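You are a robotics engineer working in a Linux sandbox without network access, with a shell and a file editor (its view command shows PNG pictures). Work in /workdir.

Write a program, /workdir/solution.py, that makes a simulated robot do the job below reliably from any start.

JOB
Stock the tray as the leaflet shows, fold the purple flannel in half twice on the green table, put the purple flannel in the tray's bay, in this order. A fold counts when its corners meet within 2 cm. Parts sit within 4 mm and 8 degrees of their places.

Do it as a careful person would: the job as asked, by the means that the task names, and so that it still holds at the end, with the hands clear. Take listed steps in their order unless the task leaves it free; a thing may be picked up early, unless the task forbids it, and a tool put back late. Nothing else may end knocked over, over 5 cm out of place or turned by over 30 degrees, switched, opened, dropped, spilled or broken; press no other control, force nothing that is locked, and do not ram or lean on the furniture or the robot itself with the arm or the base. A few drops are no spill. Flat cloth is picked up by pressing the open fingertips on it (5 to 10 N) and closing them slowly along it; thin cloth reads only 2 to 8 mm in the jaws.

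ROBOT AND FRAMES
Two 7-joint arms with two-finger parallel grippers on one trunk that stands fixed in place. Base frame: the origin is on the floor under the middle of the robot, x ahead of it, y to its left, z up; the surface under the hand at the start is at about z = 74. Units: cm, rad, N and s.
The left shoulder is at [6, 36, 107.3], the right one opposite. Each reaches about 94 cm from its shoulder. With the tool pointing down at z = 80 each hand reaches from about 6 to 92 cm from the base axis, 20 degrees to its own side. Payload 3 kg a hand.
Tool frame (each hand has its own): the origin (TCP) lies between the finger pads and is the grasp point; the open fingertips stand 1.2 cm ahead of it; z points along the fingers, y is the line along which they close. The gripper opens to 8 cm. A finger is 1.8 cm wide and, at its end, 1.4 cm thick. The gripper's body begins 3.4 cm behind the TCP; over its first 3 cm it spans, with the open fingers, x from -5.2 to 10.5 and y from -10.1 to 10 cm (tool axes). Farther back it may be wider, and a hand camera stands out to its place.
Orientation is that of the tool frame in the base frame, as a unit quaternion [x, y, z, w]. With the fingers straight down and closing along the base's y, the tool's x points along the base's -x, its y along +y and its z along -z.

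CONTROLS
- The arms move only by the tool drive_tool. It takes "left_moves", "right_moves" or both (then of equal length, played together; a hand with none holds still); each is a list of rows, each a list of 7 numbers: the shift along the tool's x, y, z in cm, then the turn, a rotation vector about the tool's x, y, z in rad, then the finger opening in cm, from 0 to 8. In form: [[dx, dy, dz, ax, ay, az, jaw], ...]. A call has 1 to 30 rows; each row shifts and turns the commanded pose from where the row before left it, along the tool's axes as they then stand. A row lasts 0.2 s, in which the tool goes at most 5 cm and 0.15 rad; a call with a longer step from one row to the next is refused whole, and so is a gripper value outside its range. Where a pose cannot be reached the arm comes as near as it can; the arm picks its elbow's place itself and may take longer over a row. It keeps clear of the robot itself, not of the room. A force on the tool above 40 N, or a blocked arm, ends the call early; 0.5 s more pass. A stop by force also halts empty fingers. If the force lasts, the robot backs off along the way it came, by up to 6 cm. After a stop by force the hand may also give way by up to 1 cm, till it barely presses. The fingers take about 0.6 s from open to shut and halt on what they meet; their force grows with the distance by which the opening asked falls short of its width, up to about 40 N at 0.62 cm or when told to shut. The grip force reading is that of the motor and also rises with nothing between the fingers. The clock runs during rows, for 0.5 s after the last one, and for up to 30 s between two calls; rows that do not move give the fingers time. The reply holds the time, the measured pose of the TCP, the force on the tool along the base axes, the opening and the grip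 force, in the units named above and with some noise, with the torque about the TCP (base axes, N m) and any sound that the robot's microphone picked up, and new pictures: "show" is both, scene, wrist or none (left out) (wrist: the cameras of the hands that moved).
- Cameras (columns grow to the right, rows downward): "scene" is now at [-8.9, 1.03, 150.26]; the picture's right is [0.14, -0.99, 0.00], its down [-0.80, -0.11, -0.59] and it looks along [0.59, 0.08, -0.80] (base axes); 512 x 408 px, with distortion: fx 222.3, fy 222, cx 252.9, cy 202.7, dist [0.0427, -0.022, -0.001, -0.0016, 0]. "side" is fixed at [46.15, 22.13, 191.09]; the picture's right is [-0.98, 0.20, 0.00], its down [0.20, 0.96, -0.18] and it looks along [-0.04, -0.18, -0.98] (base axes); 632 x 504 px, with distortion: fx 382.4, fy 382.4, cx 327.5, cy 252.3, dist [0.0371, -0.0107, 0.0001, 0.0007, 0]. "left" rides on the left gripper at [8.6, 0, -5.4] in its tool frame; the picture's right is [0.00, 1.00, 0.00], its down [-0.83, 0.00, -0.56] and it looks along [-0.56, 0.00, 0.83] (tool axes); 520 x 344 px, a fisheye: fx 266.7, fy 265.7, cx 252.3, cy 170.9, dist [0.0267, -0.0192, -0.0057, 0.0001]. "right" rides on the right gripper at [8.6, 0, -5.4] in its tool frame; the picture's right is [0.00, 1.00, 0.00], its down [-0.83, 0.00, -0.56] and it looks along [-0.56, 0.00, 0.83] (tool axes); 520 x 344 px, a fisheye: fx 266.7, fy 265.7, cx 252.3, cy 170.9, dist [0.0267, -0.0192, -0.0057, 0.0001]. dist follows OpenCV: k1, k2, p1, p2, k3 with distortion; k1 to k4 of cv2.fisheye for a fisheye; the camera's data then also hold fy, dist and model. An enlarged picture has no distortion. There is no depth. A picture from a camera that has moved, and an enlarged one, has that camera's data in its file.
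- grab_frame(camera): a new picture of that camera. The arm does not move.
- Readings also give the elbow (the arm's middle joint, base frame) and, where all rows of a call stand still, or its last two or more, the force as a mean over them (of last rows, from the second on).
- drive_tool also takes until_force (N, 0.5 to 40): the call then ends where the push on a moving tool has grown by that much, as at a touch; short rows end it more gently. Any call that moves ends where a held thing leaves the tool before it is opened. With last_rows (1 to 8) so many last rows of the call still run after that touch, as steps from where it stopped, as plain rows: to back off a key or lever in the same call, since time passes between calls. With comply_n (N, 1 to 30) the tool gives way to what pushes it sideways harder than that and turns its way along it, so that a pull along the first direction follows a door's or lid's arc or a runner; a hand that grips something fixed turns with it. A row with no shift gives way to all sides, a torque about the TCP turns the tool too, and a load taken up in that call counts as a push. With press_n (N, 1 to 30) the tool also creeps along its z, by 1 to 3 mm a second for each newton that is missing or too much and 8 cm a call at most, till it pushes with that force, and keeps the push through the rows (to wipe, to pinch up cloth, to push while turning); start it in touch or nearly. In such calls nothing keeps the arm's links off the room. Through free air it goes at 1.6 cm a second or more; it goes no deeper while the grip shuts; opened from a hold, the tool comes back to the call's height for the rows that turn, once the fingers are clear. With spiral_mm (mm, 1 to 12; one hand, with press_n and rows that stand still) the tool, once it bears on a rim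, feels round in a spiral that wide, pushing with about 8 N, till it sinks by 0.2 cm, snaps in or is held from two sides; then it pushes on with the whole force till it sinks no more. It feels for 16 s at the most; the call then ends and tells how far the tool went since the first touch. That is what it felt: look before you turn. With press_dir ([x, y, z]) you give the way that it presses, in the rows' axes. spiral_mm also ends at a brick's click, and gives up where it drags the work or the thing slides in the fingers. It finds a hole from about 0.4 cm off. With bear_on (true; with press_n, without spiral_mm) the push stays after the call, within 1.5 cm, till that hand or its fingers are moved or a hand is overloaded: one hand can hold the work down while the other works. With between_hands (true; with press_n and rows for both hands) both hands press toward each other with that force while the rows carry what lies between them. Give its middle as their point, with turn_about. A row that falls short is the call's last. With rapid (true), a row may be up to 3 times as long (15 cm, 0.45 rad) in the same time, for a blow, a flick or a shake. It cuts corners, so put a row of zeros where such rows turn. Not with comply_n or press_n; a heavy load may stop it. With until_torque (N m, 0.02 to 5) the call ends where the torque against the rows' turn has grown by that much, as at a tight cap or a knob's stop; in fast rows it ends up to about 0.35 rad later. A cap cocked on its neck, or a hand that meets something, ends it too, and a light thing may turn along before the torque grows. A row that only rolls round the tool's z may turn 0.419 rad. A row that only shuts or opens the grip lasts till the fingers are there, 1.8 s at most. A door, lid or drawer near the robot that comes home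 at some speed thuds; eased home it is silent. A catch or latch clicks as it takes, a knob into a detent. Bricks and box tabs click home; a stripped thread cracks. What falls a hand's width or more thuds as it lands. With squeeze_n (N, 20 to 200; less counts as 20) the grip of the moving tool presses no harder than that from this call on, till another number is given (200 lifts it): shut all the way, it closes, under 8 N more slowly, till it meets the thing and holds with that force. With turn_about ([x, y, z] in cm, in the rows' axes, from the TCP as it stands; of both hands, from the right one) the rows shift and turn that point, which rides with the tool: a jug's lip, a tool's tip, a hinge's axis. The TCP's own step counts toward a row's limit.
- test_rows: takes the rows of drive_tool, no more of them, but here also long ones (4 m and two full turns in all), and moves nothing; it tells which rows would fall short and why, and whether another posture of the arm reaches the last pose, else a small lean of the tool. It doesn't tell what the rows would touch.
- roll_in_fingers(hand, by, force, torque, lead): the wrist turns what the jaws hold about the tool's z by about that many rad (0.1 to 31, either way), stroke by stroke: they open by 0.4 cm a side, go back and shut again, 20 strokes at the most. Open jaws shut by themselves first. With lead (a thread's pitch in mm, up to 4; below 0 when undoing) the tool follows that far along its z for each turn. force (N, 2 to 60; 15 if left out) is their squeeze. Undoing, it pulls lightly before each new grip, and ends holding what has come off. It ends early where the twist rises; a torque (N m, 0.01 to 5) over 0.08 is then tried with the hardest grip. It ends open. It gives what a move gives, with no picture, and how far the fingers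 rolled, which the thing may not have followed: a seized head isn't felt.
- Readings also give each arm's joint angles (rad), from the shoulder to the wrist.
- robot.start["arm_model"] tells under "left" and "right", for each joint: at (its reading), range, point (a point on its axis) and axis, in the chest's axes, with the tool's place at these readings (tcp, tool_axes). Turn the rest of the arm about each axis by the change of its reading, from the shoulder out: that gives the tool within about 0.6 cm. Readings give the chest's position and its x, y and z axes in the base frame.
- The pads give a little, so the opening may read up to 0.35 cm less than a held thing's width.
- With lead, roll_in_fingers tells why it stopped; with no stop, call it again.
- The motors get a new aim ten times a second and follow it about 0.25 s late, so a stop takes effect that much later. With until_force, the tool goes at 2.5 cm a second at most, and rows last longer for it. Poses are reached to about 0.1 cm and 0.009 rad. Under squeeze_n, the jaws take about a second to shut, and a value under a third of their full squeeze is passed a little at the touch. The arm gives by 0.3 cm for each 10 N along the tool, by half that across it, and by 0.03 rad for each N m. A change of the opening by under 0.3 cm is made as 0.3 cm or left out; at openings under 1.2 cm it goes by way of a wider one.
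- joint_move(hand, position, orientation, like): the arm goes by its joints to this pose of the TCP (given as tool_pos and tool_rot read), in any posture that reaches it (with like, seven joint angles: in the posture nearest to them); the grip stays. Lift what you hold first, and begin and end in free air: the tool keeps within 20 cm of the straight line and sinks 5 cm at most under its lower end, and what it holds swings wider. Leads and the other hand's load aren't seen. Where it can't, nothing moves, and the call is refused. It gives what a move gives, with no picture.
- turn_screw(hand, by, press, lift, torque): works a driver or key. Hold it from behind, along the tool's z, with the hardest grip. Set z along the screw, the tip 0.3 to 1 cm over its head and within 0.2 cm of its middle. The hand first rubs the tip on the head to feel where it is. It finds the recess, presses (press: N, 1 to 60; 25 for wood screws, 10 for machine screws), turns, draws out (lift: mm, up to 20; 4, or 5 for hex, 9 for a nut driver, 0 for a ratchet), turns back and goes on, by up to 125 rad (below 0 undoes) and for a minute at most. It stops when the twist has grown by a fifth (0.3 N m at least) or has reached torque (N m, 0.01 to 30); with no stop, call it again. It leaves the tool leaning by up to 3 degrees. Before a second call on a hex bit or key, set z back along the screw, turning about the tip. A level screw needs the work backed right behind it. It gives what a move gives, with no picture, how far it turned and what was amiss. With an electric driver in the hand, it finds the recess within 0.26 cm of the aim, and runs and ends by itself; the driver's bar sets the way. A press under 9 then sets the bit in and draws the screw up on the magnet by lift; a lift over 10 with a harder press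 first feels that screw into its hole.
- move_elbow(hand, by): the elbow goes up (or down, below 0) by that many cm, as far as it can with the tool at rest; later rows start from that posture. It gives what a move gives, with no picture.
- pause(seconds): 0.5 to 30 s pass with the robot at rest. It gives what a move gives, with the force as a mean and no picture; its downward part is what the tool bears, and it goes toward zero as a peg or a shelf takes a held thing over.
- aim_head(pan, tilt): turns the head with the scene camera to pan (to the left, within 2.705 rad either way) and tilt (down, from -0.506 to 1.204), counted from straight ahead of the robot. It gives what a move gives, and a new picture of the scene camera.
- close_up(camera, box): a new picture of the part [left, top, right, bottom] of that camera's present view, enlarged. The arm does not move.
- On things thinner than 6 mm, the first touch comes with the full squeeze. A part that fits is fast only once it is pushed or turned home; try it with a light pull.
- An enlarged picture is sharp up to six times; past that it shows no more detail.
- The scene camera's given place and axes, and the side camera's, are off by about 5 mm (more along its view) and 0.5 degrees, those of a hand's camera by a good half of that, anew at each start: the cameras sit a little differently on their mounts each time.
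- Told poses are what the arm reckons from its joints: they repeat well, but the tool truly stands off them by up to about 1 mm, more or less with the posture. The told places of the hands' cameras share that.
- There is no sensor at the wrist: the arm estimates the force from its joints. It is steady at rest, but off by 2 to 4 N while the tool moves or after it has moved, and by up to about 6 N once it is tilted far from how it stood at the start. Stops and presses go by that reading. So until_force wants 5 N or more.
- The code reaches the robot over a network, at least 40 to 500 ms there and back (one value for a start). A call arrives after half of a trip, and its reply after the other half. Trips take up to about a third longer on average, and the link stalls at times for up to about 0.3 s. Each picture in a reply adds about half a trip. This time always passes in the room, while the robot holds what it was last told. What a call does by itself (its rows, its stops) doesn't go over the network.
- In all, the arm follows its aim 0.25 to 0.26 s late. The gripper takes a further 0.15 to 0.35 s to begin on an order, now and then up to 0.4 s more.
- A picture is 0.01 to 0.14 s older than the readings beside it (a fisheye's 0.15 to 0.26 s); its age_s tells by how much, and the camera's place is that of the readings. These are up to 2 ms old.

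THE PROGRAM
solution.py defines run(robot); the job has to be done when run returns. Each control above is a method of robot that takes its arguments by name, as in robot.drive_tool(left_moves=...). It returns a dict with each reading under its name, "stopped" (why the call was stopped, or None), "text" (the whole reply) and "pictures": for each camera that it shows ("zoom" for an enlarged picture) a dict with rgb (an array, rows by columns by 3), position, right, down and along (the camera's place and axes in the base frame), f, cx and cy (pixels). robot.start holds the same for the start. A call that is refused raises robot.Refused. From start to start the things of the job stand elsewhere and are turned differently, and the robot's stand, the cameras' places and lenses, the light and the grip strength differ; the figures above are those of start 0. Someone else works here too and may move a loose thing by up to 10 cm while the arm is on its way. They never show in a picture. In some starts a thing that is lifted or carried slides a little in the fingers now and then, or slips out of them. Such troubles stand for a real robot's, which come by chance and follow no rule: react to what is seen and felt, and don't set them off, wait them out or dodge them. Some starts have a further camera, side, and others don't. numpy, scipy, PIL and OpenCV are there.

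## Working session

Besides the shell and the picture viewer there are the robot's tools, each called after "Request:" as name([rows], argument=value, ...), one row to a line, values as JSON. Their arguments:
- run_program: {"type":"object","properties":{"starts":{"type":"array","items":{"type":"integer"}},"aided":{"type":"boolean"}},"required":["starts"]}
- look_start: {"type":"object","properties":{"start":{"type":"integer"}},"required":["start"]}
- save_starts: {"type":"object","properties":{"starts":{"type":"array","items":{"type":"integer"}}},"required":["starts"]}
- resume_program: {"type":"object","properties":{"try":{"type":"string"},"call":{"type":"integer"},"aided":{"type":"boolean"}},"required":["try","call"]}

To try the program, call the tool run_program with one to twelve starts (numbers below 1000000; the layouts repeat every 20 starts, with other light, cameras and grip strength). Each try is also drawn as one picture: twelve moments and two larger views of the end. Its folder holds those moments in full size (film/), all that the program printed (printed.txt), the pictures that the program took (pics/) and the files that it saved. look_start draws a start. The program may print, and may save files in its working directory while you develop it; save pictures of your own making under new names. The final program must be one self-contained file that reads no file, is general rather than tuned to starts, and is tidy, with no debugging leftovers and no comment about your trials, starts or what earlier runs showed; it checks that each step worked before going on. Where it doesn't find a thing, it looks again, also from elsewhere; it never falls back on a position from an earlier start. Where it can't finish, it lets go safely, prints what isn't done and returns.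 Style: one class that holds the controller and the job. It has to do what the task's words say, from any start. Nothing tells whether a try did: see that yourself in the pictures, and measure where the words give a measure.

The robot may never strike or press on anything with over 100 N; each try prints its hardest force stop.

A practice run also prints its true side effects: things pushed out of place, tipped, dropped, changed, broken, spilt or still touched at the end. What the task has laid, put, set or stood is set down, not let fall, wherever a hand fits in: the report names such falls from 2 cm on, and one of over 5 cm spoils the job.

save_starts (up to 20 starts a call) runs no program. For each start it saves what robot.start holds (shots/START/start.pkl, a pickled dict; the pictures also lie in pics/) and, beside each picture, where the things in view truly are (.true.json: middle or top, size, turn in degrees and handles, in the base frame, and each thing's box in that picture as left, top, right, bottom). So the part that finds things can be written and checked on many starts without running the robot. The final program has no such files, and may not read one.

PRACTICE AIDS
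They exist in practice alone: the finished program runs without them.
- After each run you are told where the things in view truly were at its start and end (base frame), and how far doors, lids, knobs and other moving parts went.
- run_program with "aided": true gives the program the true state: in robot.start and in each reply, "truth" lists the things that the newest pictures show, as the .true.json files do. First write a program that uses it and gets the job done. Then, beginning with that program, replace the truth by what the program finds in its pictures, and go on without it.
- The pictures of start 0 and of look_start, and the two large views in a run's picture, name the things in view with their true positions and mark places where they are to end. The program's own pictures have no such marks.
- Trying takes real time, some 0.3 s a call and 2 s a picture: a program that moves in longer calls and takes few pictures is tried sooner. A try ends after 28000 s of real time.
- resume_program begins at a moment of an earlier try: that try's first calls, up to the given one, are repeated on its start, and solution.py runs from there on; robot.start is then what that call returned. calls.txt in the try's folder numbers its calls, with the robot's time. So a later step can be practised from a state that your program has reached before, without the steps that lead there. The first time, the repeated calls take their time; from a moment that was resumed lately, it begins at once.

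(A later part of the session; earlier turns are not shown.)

```bash
cd /workdir; sed -n 1,330p src/a_vision.py; cat t46.py | head -40
```

```text
"""Stocks the welcome tray as the leaflet shows, folds the flannel twice and lays it in the tray's bay.

Lengths are in cm and angles in degrees; a pose is a 4x4 matrix, in the base frame unless said otherwise.
"""
import itertools
from types import SimpleNamespace

import cv2
import numpy as np
from numpy.linalg import inv, norm
from scipy.ndimage import gaussian_filter1d, maximum_filter1d
from scipy.optimize import linear_sum_assignment
from scipy.spatial.transform import Rotation

TABLE = 74.0
UP = np.array([0.0, 0.0, 1.0])


# ---------------------------------------------------------------- geometry

def unit(v):
    v = np.asarray(v, float)
    return v / (norm(v, axis=-1, keepdims=True) + 1e-12)


def heading(v):
    return np.degrees(np.arctan2(v[1], v[0]))


def bearing(angle):
    return np.array([np.cos(np.radians(angle)), np.sin(np.radians(angle))])


def wrap(angle, about=0.0, period=360.0):
    return (angle - about + period / 2) % period - period / 2 + about


def at(xy, z):
    """The point or points xy at the height z."""
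    xy = np.asarray(xy, float)[..., :2]
    return np.concatenate([xy, np.full(xy.shape[:-1] + (1,), z)], -1)


def grid(*axes):
    return np.stack(np.meshgrid(*axes, indexing='ij'), -1).astype(float)


def span(half, step):
    return np.arange(-round(half / step), round(half / step) + 1) * step


def pose(place=(0, 0, 0), turn=(0, 0, 0)):
    X = np.eye(4)
    X[:3, :3] = Rotation.from_rotvec(np.radians(turn)).as_matrix()
    X[:3, 3] = place
    return X


def standing(xy, yaw, z=TABLE):
    return pose(at(xy, z), (0, 0, yaw))


def apply(X, points):
    return np.asarray(points, float) @ X[:3, :3].T + X[:3, 3]


def raised(X, by):
    return pose((0, 0, by)) @ X


def tilt_of(X):
    return np.degrees(np.arccos(np.clip(X[2, 2], -1, 1)))


def apart(A, B):
    """The distance and the angle between two poses."""
    return norm(A[:3, 3] - B[:3, 3]), np.degrees(Rotation.from_matrix(A[:3, :3].T @ B[:3, :3]).magnitude())


def hand_pose(place, yaw, lean=(0, 0)):
    """Fingers down, the hand camera looking toward yaw, then the fingertips swung by the level vector lean."""
    return pose(place, (lean[1], -lean[0], 0)) @ pose(turn=(0, 0, yaw)) @ pose(turn=(0, 180, 0))


def yaw_and_lean(X):
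    lean = unit(X[:2, 2]) * (180 - tilt_of(X))
    return heading(-(pose(turn=(-lean[1], lean[0], 0)) @ X)[:3, 0]), lean


def ring(a, b, corner, z, count=32):
    """A level rectangle of half sides a and b with rounded corners; a circle when all three are equal."""
    u = bearing((np.arange(count) + 0.5) * 360 / count).T
    return at(np.sign(u) * (np.array([a, b]) - corner) + corner * u, z)


def disc(radius, z):
    return ring(radius, radius, radius, z)


def trace(corners, count, closed=True):
    """Evenly spaced points along a polygon, with their tangents."""
    corners = np.asarray(corners, float)
    if closed:
        corners = np.vstack([corners, corners[:1]])
    steps = np.diff(corners, axis=0)
    ends = np.cumsum(norm(steps, axis=1))
    way = (np.arange(count) + 0.5) / count * ends[-1]
    side = np.searchsorted(ends, way)
    tangents = unit(steps)[side]
    return corners[side + 1] - (ends[side] - way)[:, None] * tangents, tangents


def joined(lines):
    return np.vstack([line[0] for line in lines]), np.vstack([line[1] for line in lines])


def box_distance(box, points):
    X, low, high = box
    local = apply(inv(X), points)
    return norm(np.maximum(np.maximum(low - local, local - high), 0), axis=-1)


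def hidden(eye, points, boxes, margin=0.15):
    """Which points lie in or behind one of the boxes (pose, low corner, high corner), seen from eye."""
    covered = np.zeros(points.shape[:-1], bool)
    for X, low, high in boxes:
        start = apply(inv(X), eye)
        ray = apply(inv(X), points) - start + 1e-9
        a, b = (np.array(low) - margin - start) / ray, (np.array(high) + margin - start) / ray
        enter, leave = np.minimum(a, b).max(-1), np.maximum(a, b).min(-1)
        covered |= (enter < leave) & (enter < 1) & (leave > 0)
    return covered


# ---------------------------------------------------------------- the things of the job

def make_shape(pieces, rims, half, height):
    """A part: convex pieces and top rims about the middle of its foot; its long side or label points along x."""
    pieces = [np.vstack(rings) for rings in pieces]
    wall = [ring(half[0], half[1], min(half[1], 0.8 if half[0] > half[1] else 9), z, 16)
            for z in np.linspace(0, height, int(height) + 2)]
    return SimpleNamespace(pieces=pieces, rims=rims, half=half, height=height, round=half[0] == half[1],
                           low=np.array([-half[0], -half[1], 0]), high=np.array([*half, height]),
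                           middle=np.array([0, 0, height / 2]), skin=np.vstack(wall))


BOTTLE = make_shape([[disc(1.25, 0), disc(1.32, 0.1), disc(1.32, 6), disc(1, 6.7)], [disc(1, 6.7), disc(1, 8)]],
                    [disc(1, 8)], (1.33, 1.33), 8)
TUMBLER = make_shape([[disc(2.45, 0), disc(2.7, 8)]], [disc(2.7, 8), disc(2.44, 8)], (2.7, 2.7), 8)
DISH = make_shape([[ring(3.5, 2.3, 0.8, 0), ring(3.65, 2.45, 0.9, 0.25), ring(3.7, 2.5, 0.9, 2)]],
                  [ring(3.7, 2.5, 0.9, 2), ring(3.44, 2.24, 0.65, 2)], (3.7, 2.5), 2)
SOAP = make_shape([[ring(2.8 - inset, 1.8 - inset, 0.6 - inset, z) for inset, z in
                    ((0.45, 0), (0.13, 0.13), (0, 0.45), (0, 1.95), (0.13, 2.27), (0.45, 2.4))]], [], (2.8, 1.8), 2.4)
BOTTLES = ('yellow', 'black', 'pink', 'green')
SHAPES = {**dict.fromkeys(BOTTLES, BOTTLE), 'tumbler': TUMBLER, 'dish': DISH, 'soap': SOAP}
LABEL_ARC, LABEL_RADIUS, LABEL_LOW, LABEL_HIGH = 75, 1.35, 2.5, 5.5

# The tray's frame lies under its middle, with x from the front to the back and the bottles' holes toward +y.
FLOOR, DECK, WALL = 0.6, 2.2, 2.8
HOLES = [(x, 15.1) for x in (-8.1, -2.7, 2.7, 8.1)]
TUMBLER_HOLE, RECESS, BAY = (5.2, 8.1), (-5.0, 8.12), (0.0, -7.15)
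TRAY_EDGES = joined(
    [trace(disc(1.43, DECK) + at(hole, 0), 20) for hole in HOLES]
    + [trace(disc(2.6, DECK) + at(TUMBLER_HOLE, 0), 32),
       trace(ring(3.82, 2.64, 0, 1.4, 4) + at(RECESS, 0), 28),
       trace(at([(-10.9, 17.9), (10.9, 17.9), (10.9, 4)], DECK), 28, closed=False),
       trace(at([(-11, 3), (-11, -18), (11, -18), (11, 3)], WALL), 45, closed=False),
       trace(at([(-10.45, -17), (-10.45, 3.05), (10, 3.05)], WALL), 28, closed=False),
       trace(at([(-10.9, 12.4), (0, 12.4), (0, 3.8)], DECK), 28, closed=False)])
TRAY_BLOCKS = (((-11, 12.4, 0), (11, 18, DECK)), ((0, 3, 0), (11, 12.4, DECK)), ((-11, 3, 0), (0, 12.4, 1.4)))
TRAY_SKIN = np.vstack([trace(at([(-11, 3.4), (-11, -18), (11, -18), (11, 3.4)], WALL), 90)[0],
                       at(grid(span(11, 1), np.arange(13, 18.5)), DECK).reshape(-1, 3),
                       at(grid(np.arange(12), np.arange(4, 13)), DECK).reshape(-1, 3),
                       at(grid(np.arange(-11, 0), np.arange(4, 13)), 1.4).reshape(-1, 3)])

# The leaflet's frame lies at the middle of its foot, with x toward its back; FACE turns that frame into its face.
FACE = pose(turn=(0, 28, 0))
FACE_HALF, FACE_HEIGHT = 21.0, 29.8
FACE_CORNERS = apply(FACE, [(0, FACE_HALF, 0), (0, -FACE_HALF, 0), (0, -FACE_HALF, FACE_HEIGHT),
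                            (0, FACE_HALF, FACE_HEIGHT)])
LEAFLET_SKIN = apply(FACE, grid([0], span(FACE_HALF, 1.5), np.linspace(0, FACE_HEIGHT, 21)).reshape(-1, 3))

SIDE = 30.0
OUTLINE_STEP = 0.2

# Mean and spread of log(red / green), log(blue / green) and log(brightness), each taken relative to the table's.
COLOURS = {
    'table': ((0, 0, -0.1), (0.04, 0.05, 0.45)),
    'yellow': ((0.26, -0.9, 0.15), (0.07, 0.25, 0.4)),
    'black': ((0.07, 0.06, -1.25), (0.07, 0.1, 0.4)),
    'pink': ((0.5, 0.18, 0.15), (0.15, 0.08, 0.35)),
    'green': ((-0.45, -0.38, -0.35), (0.17, 0.13, 0.45)),
    'tumbler': ((-0.35, 0.35, -0.6), (0.22, 0.16, 0.8)),
    'dish': ((0.11, 0.08, 0.25), (0.04, 0.05, 0.3)),
    'soap': ((0.19, -0.12, 0.35), (0.04, 0.06, 0.28)),
    'wood': ((0.35, -0.4, -0.1), (0.09, 0.14, 0.55)),
    'flannel': ((0.38, 0.6, -0.5), (0.12, 0.17, 0.7)),
    'floor': ((0.6, -0.08, -0.6), (0.12, 0.1, 0.45)),
}
TABLE_COLOUR = np.array([-0.09, -0.17, 5.05])


def hand_boxes(X, gap):
    """Boxes around the fingers, then the palm, then the rest of a hand at X."""
    boxes = []
    for wide, thick, near, far in ((0.95, 1.5, -0.6, 1.2), (1.05, 2.1, -1.8, -0.6), (1.1, 2.7, -3.4, -1.8)):
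        boxes.append((X, (-wide, gap / 2, near), (wide, gap / 2 + thick, far)))
        boxes.append((X, (-wide, -gap / 2 - thick, near), (wide, -gap / 2, far)))
    return boxes + [(X, (-3.2, -10.2, -12), (3.2, 10.2, -3.4)), (X, (-5.2, -5, -22), (5.2, 5, -3.4)),
                    (X, (0, -5, -12), (10.5, 5, -3.4))]


# ---------------------------------------------------------------- pictures

def log_colour(rgb):
    """log(red / green), log(blue / green) and log(brightness), allowing for how colours pale near full white."""
    red, green, blue = np.moveaxis(np.log(np.asarray(rgb, np.float32) + 6), -1, 0)
    level = np.maximum(np.maximum(red, green), blue)
    paling = np.float32(np.interp(level, (5.35, 5.5, 5.56), (1, 0.78, 0.55)))
    return np.stack([(red - green) / paling, (blue - green) / paling, level], -1)


def relative_colour(view):
    """The picture's colours relative to that of the green table, which takes the camera's cast out."""
    colour = log_colour(cv2.GaussianBlur(view.rgb, (0, 0), 0.6))
    points = at(grid(np.arange(35, 100), np.arange(-70, 60)), TABLE)
    on_table = sample(colour, project(view, points))[in_sight(view, points)]
    casts = grid(span(0.18, 0.02), span(0.2, 0.02), [0]).reshape(-1, 3)
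    counts = (abs(on_table[::3, None] - TABLE_COLOUR - casts) < (0.03, 0.05, 0.9)).all(-1).sum(0) + 1
    table = np.float32(TABLE_COLOUR + casts[(counts * np.exp(-0.5 * (norm(casts, axis=1) / 0.09) ** 2)).argmax()])
    for colours, width in ((on_table, (0.05, 0.08, 0.9)), (on_table, (0.05, 0.08, 0.6)), (colour, (0.04, 0.07, 0.5))):
        green = colours[(abs(colours - table) < width).all(-1)]
        if len(green) > 100:
            table = np.median(green, axis=0)
    return colour - table


def colour_maps(colour):
    """For each colour of the job, how likely each pixel is to show it."""
    odds = {name: np.exp(-0.5 * (((colour - np.float32(mean)) / np.float32(spread)) ** 2).sum(-1))
            for name, (mean, spread) in COLOURS.items()}
    total = sum(odds.values()) + 0.003
    return {name: odd / total for name, odd in odds.items()}


def make_view(picture, mount, boxes=()):
    """mount is the camera's true offset and turn from its told place; boxes are what stands in its way."""
    rgb = np.ascontiguousarray(picture['rgb'], np.uint8)
    view = SimpleNamespace(picture=picture, rgb=rgb, mount=mount, boxes=list(boxes),
                           tone=cv2.GaussianBlur(np.sqrt(rgb.astype(np.float32) / 255 + 0.01), (0, 0), 0.8))
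    view.eye = camera_frame(view)[0]
    view.colour = relative_colour(view)
    view.colours = colour_maps(view.colour)
    return view


def camera_frame(view):
    told = np.array([view.picture[axis] for axis in ('right', 'down', 'along')], float)
    return view.picture['position'] + view.mount[:3] @ told, pose(turn=view.mount[3:])[:3, :3] @ told


def project(view, points):
    eye, axes = camera_frame(view)
    x, y, z = np.moveaxis((np.asarray(points, float) - eye) @ axes.T, -1, 0)
    lens = view.picture
    k = lens.get('dist')
    if lens.get('model') == 'fisheye':
        r = np.hypot(x, y) + 1e-9
        t = np.minimum(np.arctan2(r, z), 1.4)
        scale = t * (1 + t ** 2 * (k[0] + t ** 2 * (k[1] + t ** 2 * (k[2] + t ** 2 * k[3])))) / r
        a, b = x * scale, y * scale
    else:
        a, b = x / np.maximum(z, 0.1), y / np.maximum(z, 0.1)
        if k is not None:
            r2 = np.minimum(a * a + b * b, 3)
            scale = 1 + r2 * (k[0] + r2 * (k[1] + r2 * k[4]))
            a, b = (a * scale + 2 * k[2] * a * b + k[3] * (r2 + 2 * a * a),
                    b * scale + k[2] * (r2 + 2 * b * b) + 2 * k[3] * a * b)
    return np.stack([lens['cx'] + lens['f'] * a, lens['cy'] + lens.get('fy', lens['f']) * b], -1)


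def sample(image, pixels):
    rows = pixels.reshape(-1, pixels.shape[-2], 2).astype(np.float32)
    values = cv2.remap(image, rows, None, cv2.INTER_LINEAR, borderMode=cv2.BORDER_REPLICATE)
    return values.reshape(pixels.shape[:-1] + image.shape[2:])


def in_picture(view, pixels):
    return ((pixels > 4) & (pixels < np.array(view.rgb.shape[1::-1]) - 5)).all(-1)


def in_sight(view, points, boxes=()):
    return in_picture(view, project(view, points)) & ~hidden(view.eye, points, view.boxes + list(boxes))


def share(view, name, points, boxes=()):
    """How likely the view shows that colour at each point; zero where it can't see the point."""
    return sample(view.colours[name], project(view, points)) * in_sight(view, points, boxes)


def pixels_and_normals(view, points, tangents):
    pixels = project(view, points)
    along = unit(project(view, points + 0.05 * tangents) - pixels)
    return pixels, np.stack([-along[:, 1], along[:, 0]], 1)


def nearest_edges(view, points, tangents, reach):
    """For points of a line, the picture's edge within reach pixels across it: places, normals and weights."""
    pixels, normals = pixels_and_normals(view, points, tangents)
    offsets = span(reach + 1, 0.5)
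    across = pixels[:, None] + offsets[None, :, None] * normals[:, None]
    along = normals[:, None, ::-1] * (1, -1)
    profile = sum(sample(view.tone, across + step * along) for step in (-1.5, 0, 1.5)) / 3
    slope = norm(profile[:, 2:] - profile[:, :-2], axis=-1)
    before, here, after, offsets = slope[:, :-2], slope[:, 1:-1], slope[:, 2:], offsets[2:-2]
    merit = here * np.exp(-0.5 * (offsets / reach) ** 2) * (here >= before) * (here >= after)
    best = np.arange(len(points)), merit.argmax(1)
    bend = np.minimum(before[best] - 2 * here[best] + after[best], -1e-6)
    shift = offsets[best[1]] + np.clip(0.25 * (before[best] - after[best]) / bend, -0.5, 0.5)
    return pixels + shift[:, None] * normals, normals, np.minimum(here[best] / 0.03, 1) * (merit[best] > 0)


def fit_edges(views, lines, place, spread, reaches, boxes=()):
    """Robust least squares of a model's lines on the edges in the views.

    place(x) gives the model's pose for the parameters x, which are expected at zero within spread, and
    lines(view, pose) its lines. Returns x and the share of the lines in sight that found their edge.
    """
    spread = np.array(spread, float)
    x, support = np.zeros(len(spread)), 0.0
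exec(open('t7.py').read().split("if __name__")[0])
def V(s,k):
    p,m,b=s['views'][k];p=dict(p);p['rgb']=cv2.imdecode(p['rgb'],1);return make_view(p,m,b)
if __name__=='__main__':
    S=pickle.load(open('pk.pkl','rb'));out=[];seen={}
    for i,s in enumerate(S):
        seen[s['run']]=seen.get(s['run'],0)+1
        if seen[s['run']]>int(sys.argv[2]) or seen[s['run']]<int(sys.argv[1]) or len(out)>=12: continue
        v=V(s,sys.argv[3]);C=apply(s['tray'],s['C']);c=project(v,C.mean(0));z=4
        M=np.float32([[z,0,190-z*c[0]],[0,z,150-z*c[1]]]);im=cv2.warpAffine(v.rgb,M,(390,330),flags=cv2.INTER_CUBIC)
        im=np.uint8(255*(im/255)**.7)
        for k,q in enumerate(project(v,C)): cv2.circle(im,tuple(int(t) for t in M@[*q,1]),3,((255,0,0),(0,255,0),(0,255,255),(255,255,0))[k],-1)
        cv2.putText(im,'%s #%d %s'%(s['run'],i,(s['C'][3]-s['C'][0])[:2].round(1)),(5,20),0,.6,(255,255,255),2);out.append(im)
    while len(out)%4: out.append(out[0]*0)
    cv2.imwrite('v/a.png',np.vstack([np.hstack(out[i:i+4]) for i in range(0,len(out),4)])[...,::-1])
```

```bash
cd /workdir; cp -r src src_bak10; cat ed.py; python3 t50.py | tail -32; cat ge2.py; ls runs | tail -14
```

```text
def sub(f,a,b):
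    f='/workdir/src/'+f;s=open(f).read();assert s.count(a)==1,(f,a[:60],s.count(a));open(f,'w').write(s.replace(a,b))
142 0 short est 2.30 true 2.54 (L1 2.54) | top err 0.09 env err -0.15 | topx err 0.34 x1 err 0.18  dx est 0.98 true 0.82
142 1 short est 0.45 true 0.29 (L1 0.08) | top err 0.09 env err 0.25 | topx err 0.04 x1 err 0.20  dx est -0.46 true -0.30
142 2 short est 1.70 true 1.70 (L1 1.70) | top err -0.06 env err -0.07 | topx err 0.19 x1 err -0.06  dx est -0.04 true -0.29
144 0 short est 2.45 true 2.38 (L1 2.38) | top err -0.03 env err 0.03 | topx err 0.11 x1 err 0.19  dx est 0.87 true 0.95
144 1 short est 0.10 true 0.24 (L1 0.19) | top err 0.35 env err 0.21 | topx err 0.18 x1 err 0.20  dx est -0.33 true -0.31
144 2 short est 0.00 true 0.24 (L1 -1.75) | top err 0.24 env err 0.00 | topx err 0.54 x1 err 1.01  dx est -0.91 true -0.44
145 0 short est 1.70 true 1.94 (L1 1.94) | top err 0.33 env err 0.10 | topx err 0.37 x1 err 0.01  dx est -0.33 true -0.70
145 1 short est 0.05 true 0.27 (L1 -0.27) | top err 0.40 env err 0.18 | topx err 0.60 x1 err 1.54  dx est -1.17 true -0.24
145 2 short est 2.05 true 2.01 (L1 2.01) | top err 0.06 env err 0.11 | topx err 0.48 x1 err 0.82  dx est -0.22 true 0.12
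146 0 short est 2.65 true 2.64 (L1 2.64) | top err 0.18 env err 0.19 | topx err 0.51 x1 err 0.17  dx est 0.18 true -0.16
146 1 short est 0.55 true 0.45 (L1 0.44) | top err 0.24 env err 0.33 | topx err 0.39 x1 err 0.80  dx est -0.87 true -0.47
146 2 short est 0.60 true 2.03 (L1 2.03) | top err 0.22 env err -1.20 | topx err 0.41 x1 err 2.27  dx est -0.62 true 1.24
147 0 short est 1.35 true 1.50 (L1 1.40) | top err 0.18 env err 0.04 | topx err 0.40 x1 err 1.01  dx est -0.01 true 0.60
147 1 short est 1.25 true 1.44 (L1 0.06) | top err 0.46 env err 0.27 | topx err 0.24 x1 err 0.08  dx est -0.25 true -0.41
147 2 short est 1.45 true 1.49 (L1 1.49) | top err 0.05 env err 0.02 | topx err 0.47 x1 err 0.12  dx est -0.19 true -0.54
149 0 short est 3.00 true 3.41 (L1 3.41) | top err 0.48 env err 0.07 | topx err 0.28 x1 err 0.01  dx est 0.92 true 0.65
149 1 short est 0.45 true 0.50 (L1 -0.02) | top err 0.45 env err 0.40 | topx err 0.34 x1 err 0.31  dx est -0.27 true -0.30
149 2 short est 0.95 true 1.10 (L1 1.10) | top err 0.19 env err 0.04 | topx err 0.10 x1 err -0.07  dx est 0.27 true 0.10
152 0 short est 2.20 true 2.39 (L1 2.39) | top err 0.18 env err -0.01 | topx err 0.33 x1 err 0.08  dx est 0.58 true 0.33
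152 1 short est 0.65 true 0.71 (L1 -0.98) | top err 0.34 env err 0.29 | topx err 0.25 x1 err -0.24  dx est -0.32 true -0.81
152 2 short est 1.20 true 1.30 (L1 0.50) | top err 0.20 env err 0.09 | topx err 0.38 x1 err -3.21  dx est 3.69 true 0.09
88 [6.   0.14 0.09 0.25 0.28 0.65 0.73] [4.81 0.18 0.29 0.23 1.19 0.78 0.82]
[-0.86 -0.3  -0.05  0.11  0.23]
import sys,re
# compact cloth history
for r in sys.argv[1:]:
    out=[]
    for l in open(r+'/log.txt'):
        s=l.strip()
        if s.startswith('state'): m=s.split();out.append('| s%s a%s'%(m[1],m[5]))
        elif s.startswith('drag'): out.append('d'+'L'*('LIFT' in s)+'S'*('SKIM' in s))
        elif s.startswith('bring') and not s.endswith(' 0.0'): out.append('b')
        elif s.startswith('LAY FLAT'): out.append('LAY'+s[9])
        elif s.startswith('SPOIL'): out.append('SPOIL')
        elif s.startswith('ABANDON'): out.append('ABANDON')
        elif s.startswith('end ['): out.append('FOLD')
        elif s.startswith('STOP'): out.append('STOP')
        elif s.startswith('slide') and out: out.append('slide')
        elif s.startswith('pinch'):
            m=s.split();n=2 if len(m)>6 else 1
            out.append('p%s(%s)'%(m[1],','.join(m[2:2+n])))
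        elif s.startswith('changed') and float(s.split()[1])>.13: out.append('CHG')
        elif s.startswith('see') and 'GAP' in s: out.append('G'+s.split('GAP ')[1])
        elif s.startswith('END'): out.append(s)
    i=next((i for i,o in enumerate(out) if o.startswith('|')),0)
    print(r[5:],' '.join(out[i:]))
041_start140
041_start141
042_start142
042_start143
042_start144
042_start145
042_start146
042_start147
042_start148
042_start149
042_start150
042_start151
042_start152
042_start153
```

```bash
cd /workdir; python3 ge2.py runs/042_start147 runs/042_start150 runs/042_start151 runs/042_start153 | cut -c1-1500; grep -E "^state|drag|bring|LAY|table|lying|short" runs/042_start153/log.txt | cut -c1-170 | head -70; cat cv.py
```

```text
042_start147 | s0 a326 p1(0.44) d | s0 a479 b p1(0.65) d | s0 a484 p1(0.45,0.83) LAYF | s0 a788 p1(0.44,0.7) LAYF | s0 a755 p1(0.36) d | s0 a753 b p1(0.63) d | s0 a746 p1(0.69,0.54) LAYF | s0 a818 p1(0.59,0.41) LAYT | s0 a899 p1(0.54,0.61) FOLD G1.10 | s1 a462 p2(1.15) FOLD G1.56 | s2 a237 G2.05 | s2 a239 p4(1.48) G2.19 | s2 a244 G1.58 | s2 a247 G1.61 | s2 a242 G1.48 | s2 a251 G2.61 | s2 a242
042_start150 | s0 a339 p1(0.59) d | s0 a712 b p1(0.73) d | s0 a727 p1(0.66) d | s0 a831 b p1(0.35) d | s0 a745 p1(0.59,0.56) LAYF
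042_start151 | s0 a339 p1(0.51) d | s0 a496 b p1(0.7) d | s0 a511 p1(0.62) d | s0 a722 b p1(0.41) d | s0 a715 p1(0.43,0.89) LAYF | s0 a822 p1(0.46) d | s0 a829 b p1(0.41) d | s0 a844 p1(0.73,0.54) LAYF | s0 a855 p1(0.46) d | s0 a832 b p1(0.57) d STOP | s0 a846 p1(0.54) d | s0 a892 p1(0.38,0.41) LAYF | s0 a908 p1(0.46,0.49) FOLD G0.81 | s1 a465 p2(1.05) FOLD G1.43 | s2 a237 G1.60 | s2 a241 p4(1.13)
042_start153 | s0 a356 p1(0.58) d | s0 a512 b p1(0.58) d | s0 a501 p1(0.7,0.45) LAYF | s0 a891 p1(0.29) d | s0 a884 b p1(0.58) d | s0 a884 p1(0.61,0.35) LAYT | s0 a900 p1(0.38) d | s0 a889 b
table 24.5 -79.03224619911977 [ 24.43 -78.99]
state 0 t 615.4 area 356 [24.57 18.87] fill 0.77 beyond 48.9 [  0.31 -56.86] -1
  bring merit 0.0
  drag [ 38.43 -43.77] flaw 1.1 to [ 55.   -71.03] turn 68  
state 0 t 642.9 area 512 [23.31 30.95] fill 0.71 beyond 77.7 [ -0.02 -78.47] 33
  bring merit 2.7
  drag [ 35.67 -51.52] flaw 2.8 to [52.   -4.03] turn -28  
state 0 t 669.9 area 501 [27.01 23.36] fill 0.79 beyond 35.3 [  0.13 -40.86] 42
  LAY FLAT False
state 0 t 721.5 area 891 [30.2  30.28] fill 0.97 beyond 36.1 [  5.66 -36.47] -11
  bring merit 0.0
  drag [ 38.61 -26.41] flaw 0.6 to [ 55.   -71.03] turn 38  
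state 0 t 746.7 area 884 [30.59 29.85] fill 0.97 beyond 78.8 [  1.54 -75.4 ] -36
  bring merit 2.9
  drag [ 48.85 -32.35] flaw 0.6 to [57.   -4.03] turn -34  
state 0 t 771.4 area 884 [29.73 30.9 ] fill 0.96 beyond 48.6 [  2.4  -45.28] 33
  lying open 0.56 own [[47.1, -3.2, 79.9], [39.7, -0.5, 74.6], [38.5, -30.1, 74.3], [46.8, -28.5, 80.3]]
  lying open 0.56 own [[47.1, -3.2, 79.9], [39.7, -0.5, 74.6], [38.5, -30.1, 74.3], [46.8, -28.5, 80.3]]
    short 1.6
  LAY FLAT True
state 0 t 825.1 area 900 [30.22 30.37] fill 0.98 beyond 36.2 [  2.7  -38.23] -0
  drag [ 38.28 -31.06] flaw 1.1 to [ 55.   -71.03] turn 46  
state 0 t 849.6 area 889 [30.01 30.49] fill 0.97 beyond 78.6 [ -0.59 -75.81] -28
  bring merit 2.8
    return self.drag(*bringing)
  File "solution.py", line 1683, in drag
from dv import *
def show_cloth(v,C=None,size=50,px=9,centre=None,marks=()):
    o=flannel_outline(v)
    c=centre if centre is not None else o.middle if o is not None else v.eye[:2]
    xs=c[0]-span(size/2,1/px);ys=c[1]-span(size/2,1/px);P=project(v,at(grid(xs,ys),74.3));im=(sample(v.rgb,P)*in_picture(v,P)[...,None]).astype(np.uint8)
    im=np.uint8(255*(im/255.)**.7)
    q=lambda p:(int((ys[0]-p[1])*px),int((xs[0]-p[0])*px))
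    if o is not None:
        for p,s in zip(o.points[::2],o.seen[::2]): im[np.clip(q(p)[1],0,len(im)-1),np.clip(q(p)[0],0,len(im)-1)]=(255,255,0) if s else (0,0,255)
        K=outline_corners(o)
        for k in K: cv2.line(im,q(k.tip),q(k.tip+3*k.inward),(255,0,0),1);cv2.putText(im,'%.1f'%k.flaw,q(k.tip-2.5*k.inward+(0,1.5)),0,.45,(200,0,0),1)
        for a,b in flannel_edges(o,K): cv2.line(im,q(a.tip),q(b.tip),(0,255,255),1)
    if C is not None:
        for i,p in enumerate(C): cv2.circle(im,q(p),3,(0,255,0),1);cv2.putText(im,str(i),q(np.array(p[:2])+(-.3,-.6)),0,.4,(0,255,0),1)
    for p in marks: cv2.drawMarker(im,q(p),(255,128,0),0,8)
    return im
def mont(out,cols,f='v/a.png'):
    while len(out)%cols: out.append(out[0]*0)
    cv2.imwrite(f,np.vstack([np.hstack(out[i:i+cols]) for i in range(0,len(out),cols)])[...,::-1])
if __name__=='__main__':
    # python3 cv.py regex cols size run...
    out=[];size=int(sys.argv[3]);cols=int(sys.argv[2])
    for run in sys.argv[4:]:
        L=open(run+'/log.txt','rb').read()
        for f in sorted(glob.glob(run+'/d*.pkl')):
            d=pickle.load(open(f,'rb'));line=L[:d['line']].decode().splitlines()[-1]
            if d['name']=='cloth' and re.search(sys.argv[1],line+' '+f[-8:]) and len(out)<24:
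                d=load(f);t=d['truth'].get('purple flannel');im=show_cloth(d['view'],t and t['own_corners'],size,1500//cols/size,d.get('centre'),d.get('marks',()))
                cv2.putText(im,run.split('start')[-1]+' '+f[-7:-4]+line[:22],(3,14),0,.45,(0,0,0),1);out.append(im)
    mont(out,cols)
```

```bash
cd /workdir; python3 cv.py '^  see' 6 60 runs/042_start151 runs/042_start153; cat t7.py | head -30; cat dv.py | head -20
```

```text
import sys,glob,pickle,re,os
os.makedirs('/tmp/w',exist_ok=True);S=open('solution.py').read();os.chdir('/tmp/w');exec(S);os.chdir('/workdir')
def log(*a): print(*a)
def dump(*a,**k): pass
def dumps(run,pat):
    L=open(run+'/log.txt','rb').read()
    for f in sorted(glob.glob(run+'/d*.pkl')):
        d=pickle.load(open(f,'rb'));line=L[:d['line']].decode().splitlines()[-1]
        if re.search(pat,line):
            p=dict(d['picture']);p['rgb']=cv2.imdecode(p['rgb'],1);d['view']=make_view(p,d['mount'],d['boxes']);TRUTH.update(d['truth'])
            j=WelcomeTrayJob.__new__(WelcomeTrayJob);j.tray=d['tray'];j.parts=d['parts'];j.votes={};j.stocked=set();j.order=list(BOTTLES);d['job']=j
            yield f,line,d
if __name__=='__main__':
  for k in (29,31,32):
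    n=0
    for f,line,d in dumps(f'runs/021_start{k}','sight (dish|soap) 0.[678]|tray 0.[0-6]'):
        j=d['job'];n+=1
        if n>7:break
        print(f[-8:],line[:60],'->',end='')
        if d['name']=='tray':
            j.sight_tray(d['view'],[(d['tool']['left'],(-3,-2,-1),(3,2,2.4))] if 'soap' not in j.parts else [])
        else:
            if apart(j.parts[d['name']],j.goal(d['name']))[0]<2: j.parts[d['name']]=j.goal(d['name'])
            j.sight(d['name'],d['view'])
# view dumps: python3 dv.py run_dir 'regex' [max] -> v/a.png ; draws model lines
import sys,pickle,glob,re,cv2,numpy as np
src=open('src/a_vision.py').read()+(open('src/a2_cloth.py').read() if glob.glob('src/a2_cloth.py') else '')+open('src/b_plan.py').read();exec(src)
def load(f):
    d=pickle.load(open(f,'rb'));p=dict(d['picture']);p['rgb']=cv2.imdecode(p['rgb'],1);d['view']=make_view(p,d['mount'],d['boxes']);return d
def draw(d,z=1.5):
    v=d['view'];im=cv2.resize(v.rgb,None,fx=z,fy=z,interpolation=cv2.INTER_CUBIC)
    if d['X'] is not None and (d['name'] in SHAPES or d['name']=='tray'):
        L=tray_lines if d['name']=='tray' else part_lines(SHAPES[d['name']])
        P=apply(d['X'],L(v,d['X'])[0]);s=in_sight(v,P)
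        for q,ok in zip(project(v,P),s): cv2.circle(im,tuple(int(t) for t in (q+.5)*z),1,(255,0,0) if ok else (0,0,255),-1)
    return im
if __name__=='__main__':
    run=sys.argv[1];L=open(run+'/log.txt','rb').read();out=[]
    for f in sorted(glob.glob(run+'/d*.pkl')):
        n=pickle.load(open(f,'rb'))['line'];line=L[:n].decode().splitlines()[-1]
        if re.search(sys.argv[2],line+' '+f[-8:]):
            print(f[-8:],line[:100]);im=draw(load(f),1.2);cv2.putText(im,f[-8:-4],(5,20),0,.6,(255,255,0),2);out.append(im)
            if len(out)>=(int(sys.argv[3]) if len(sys.argv)>3 else 4): break
    while len(out)%2: out.append(out[0]*0)
```

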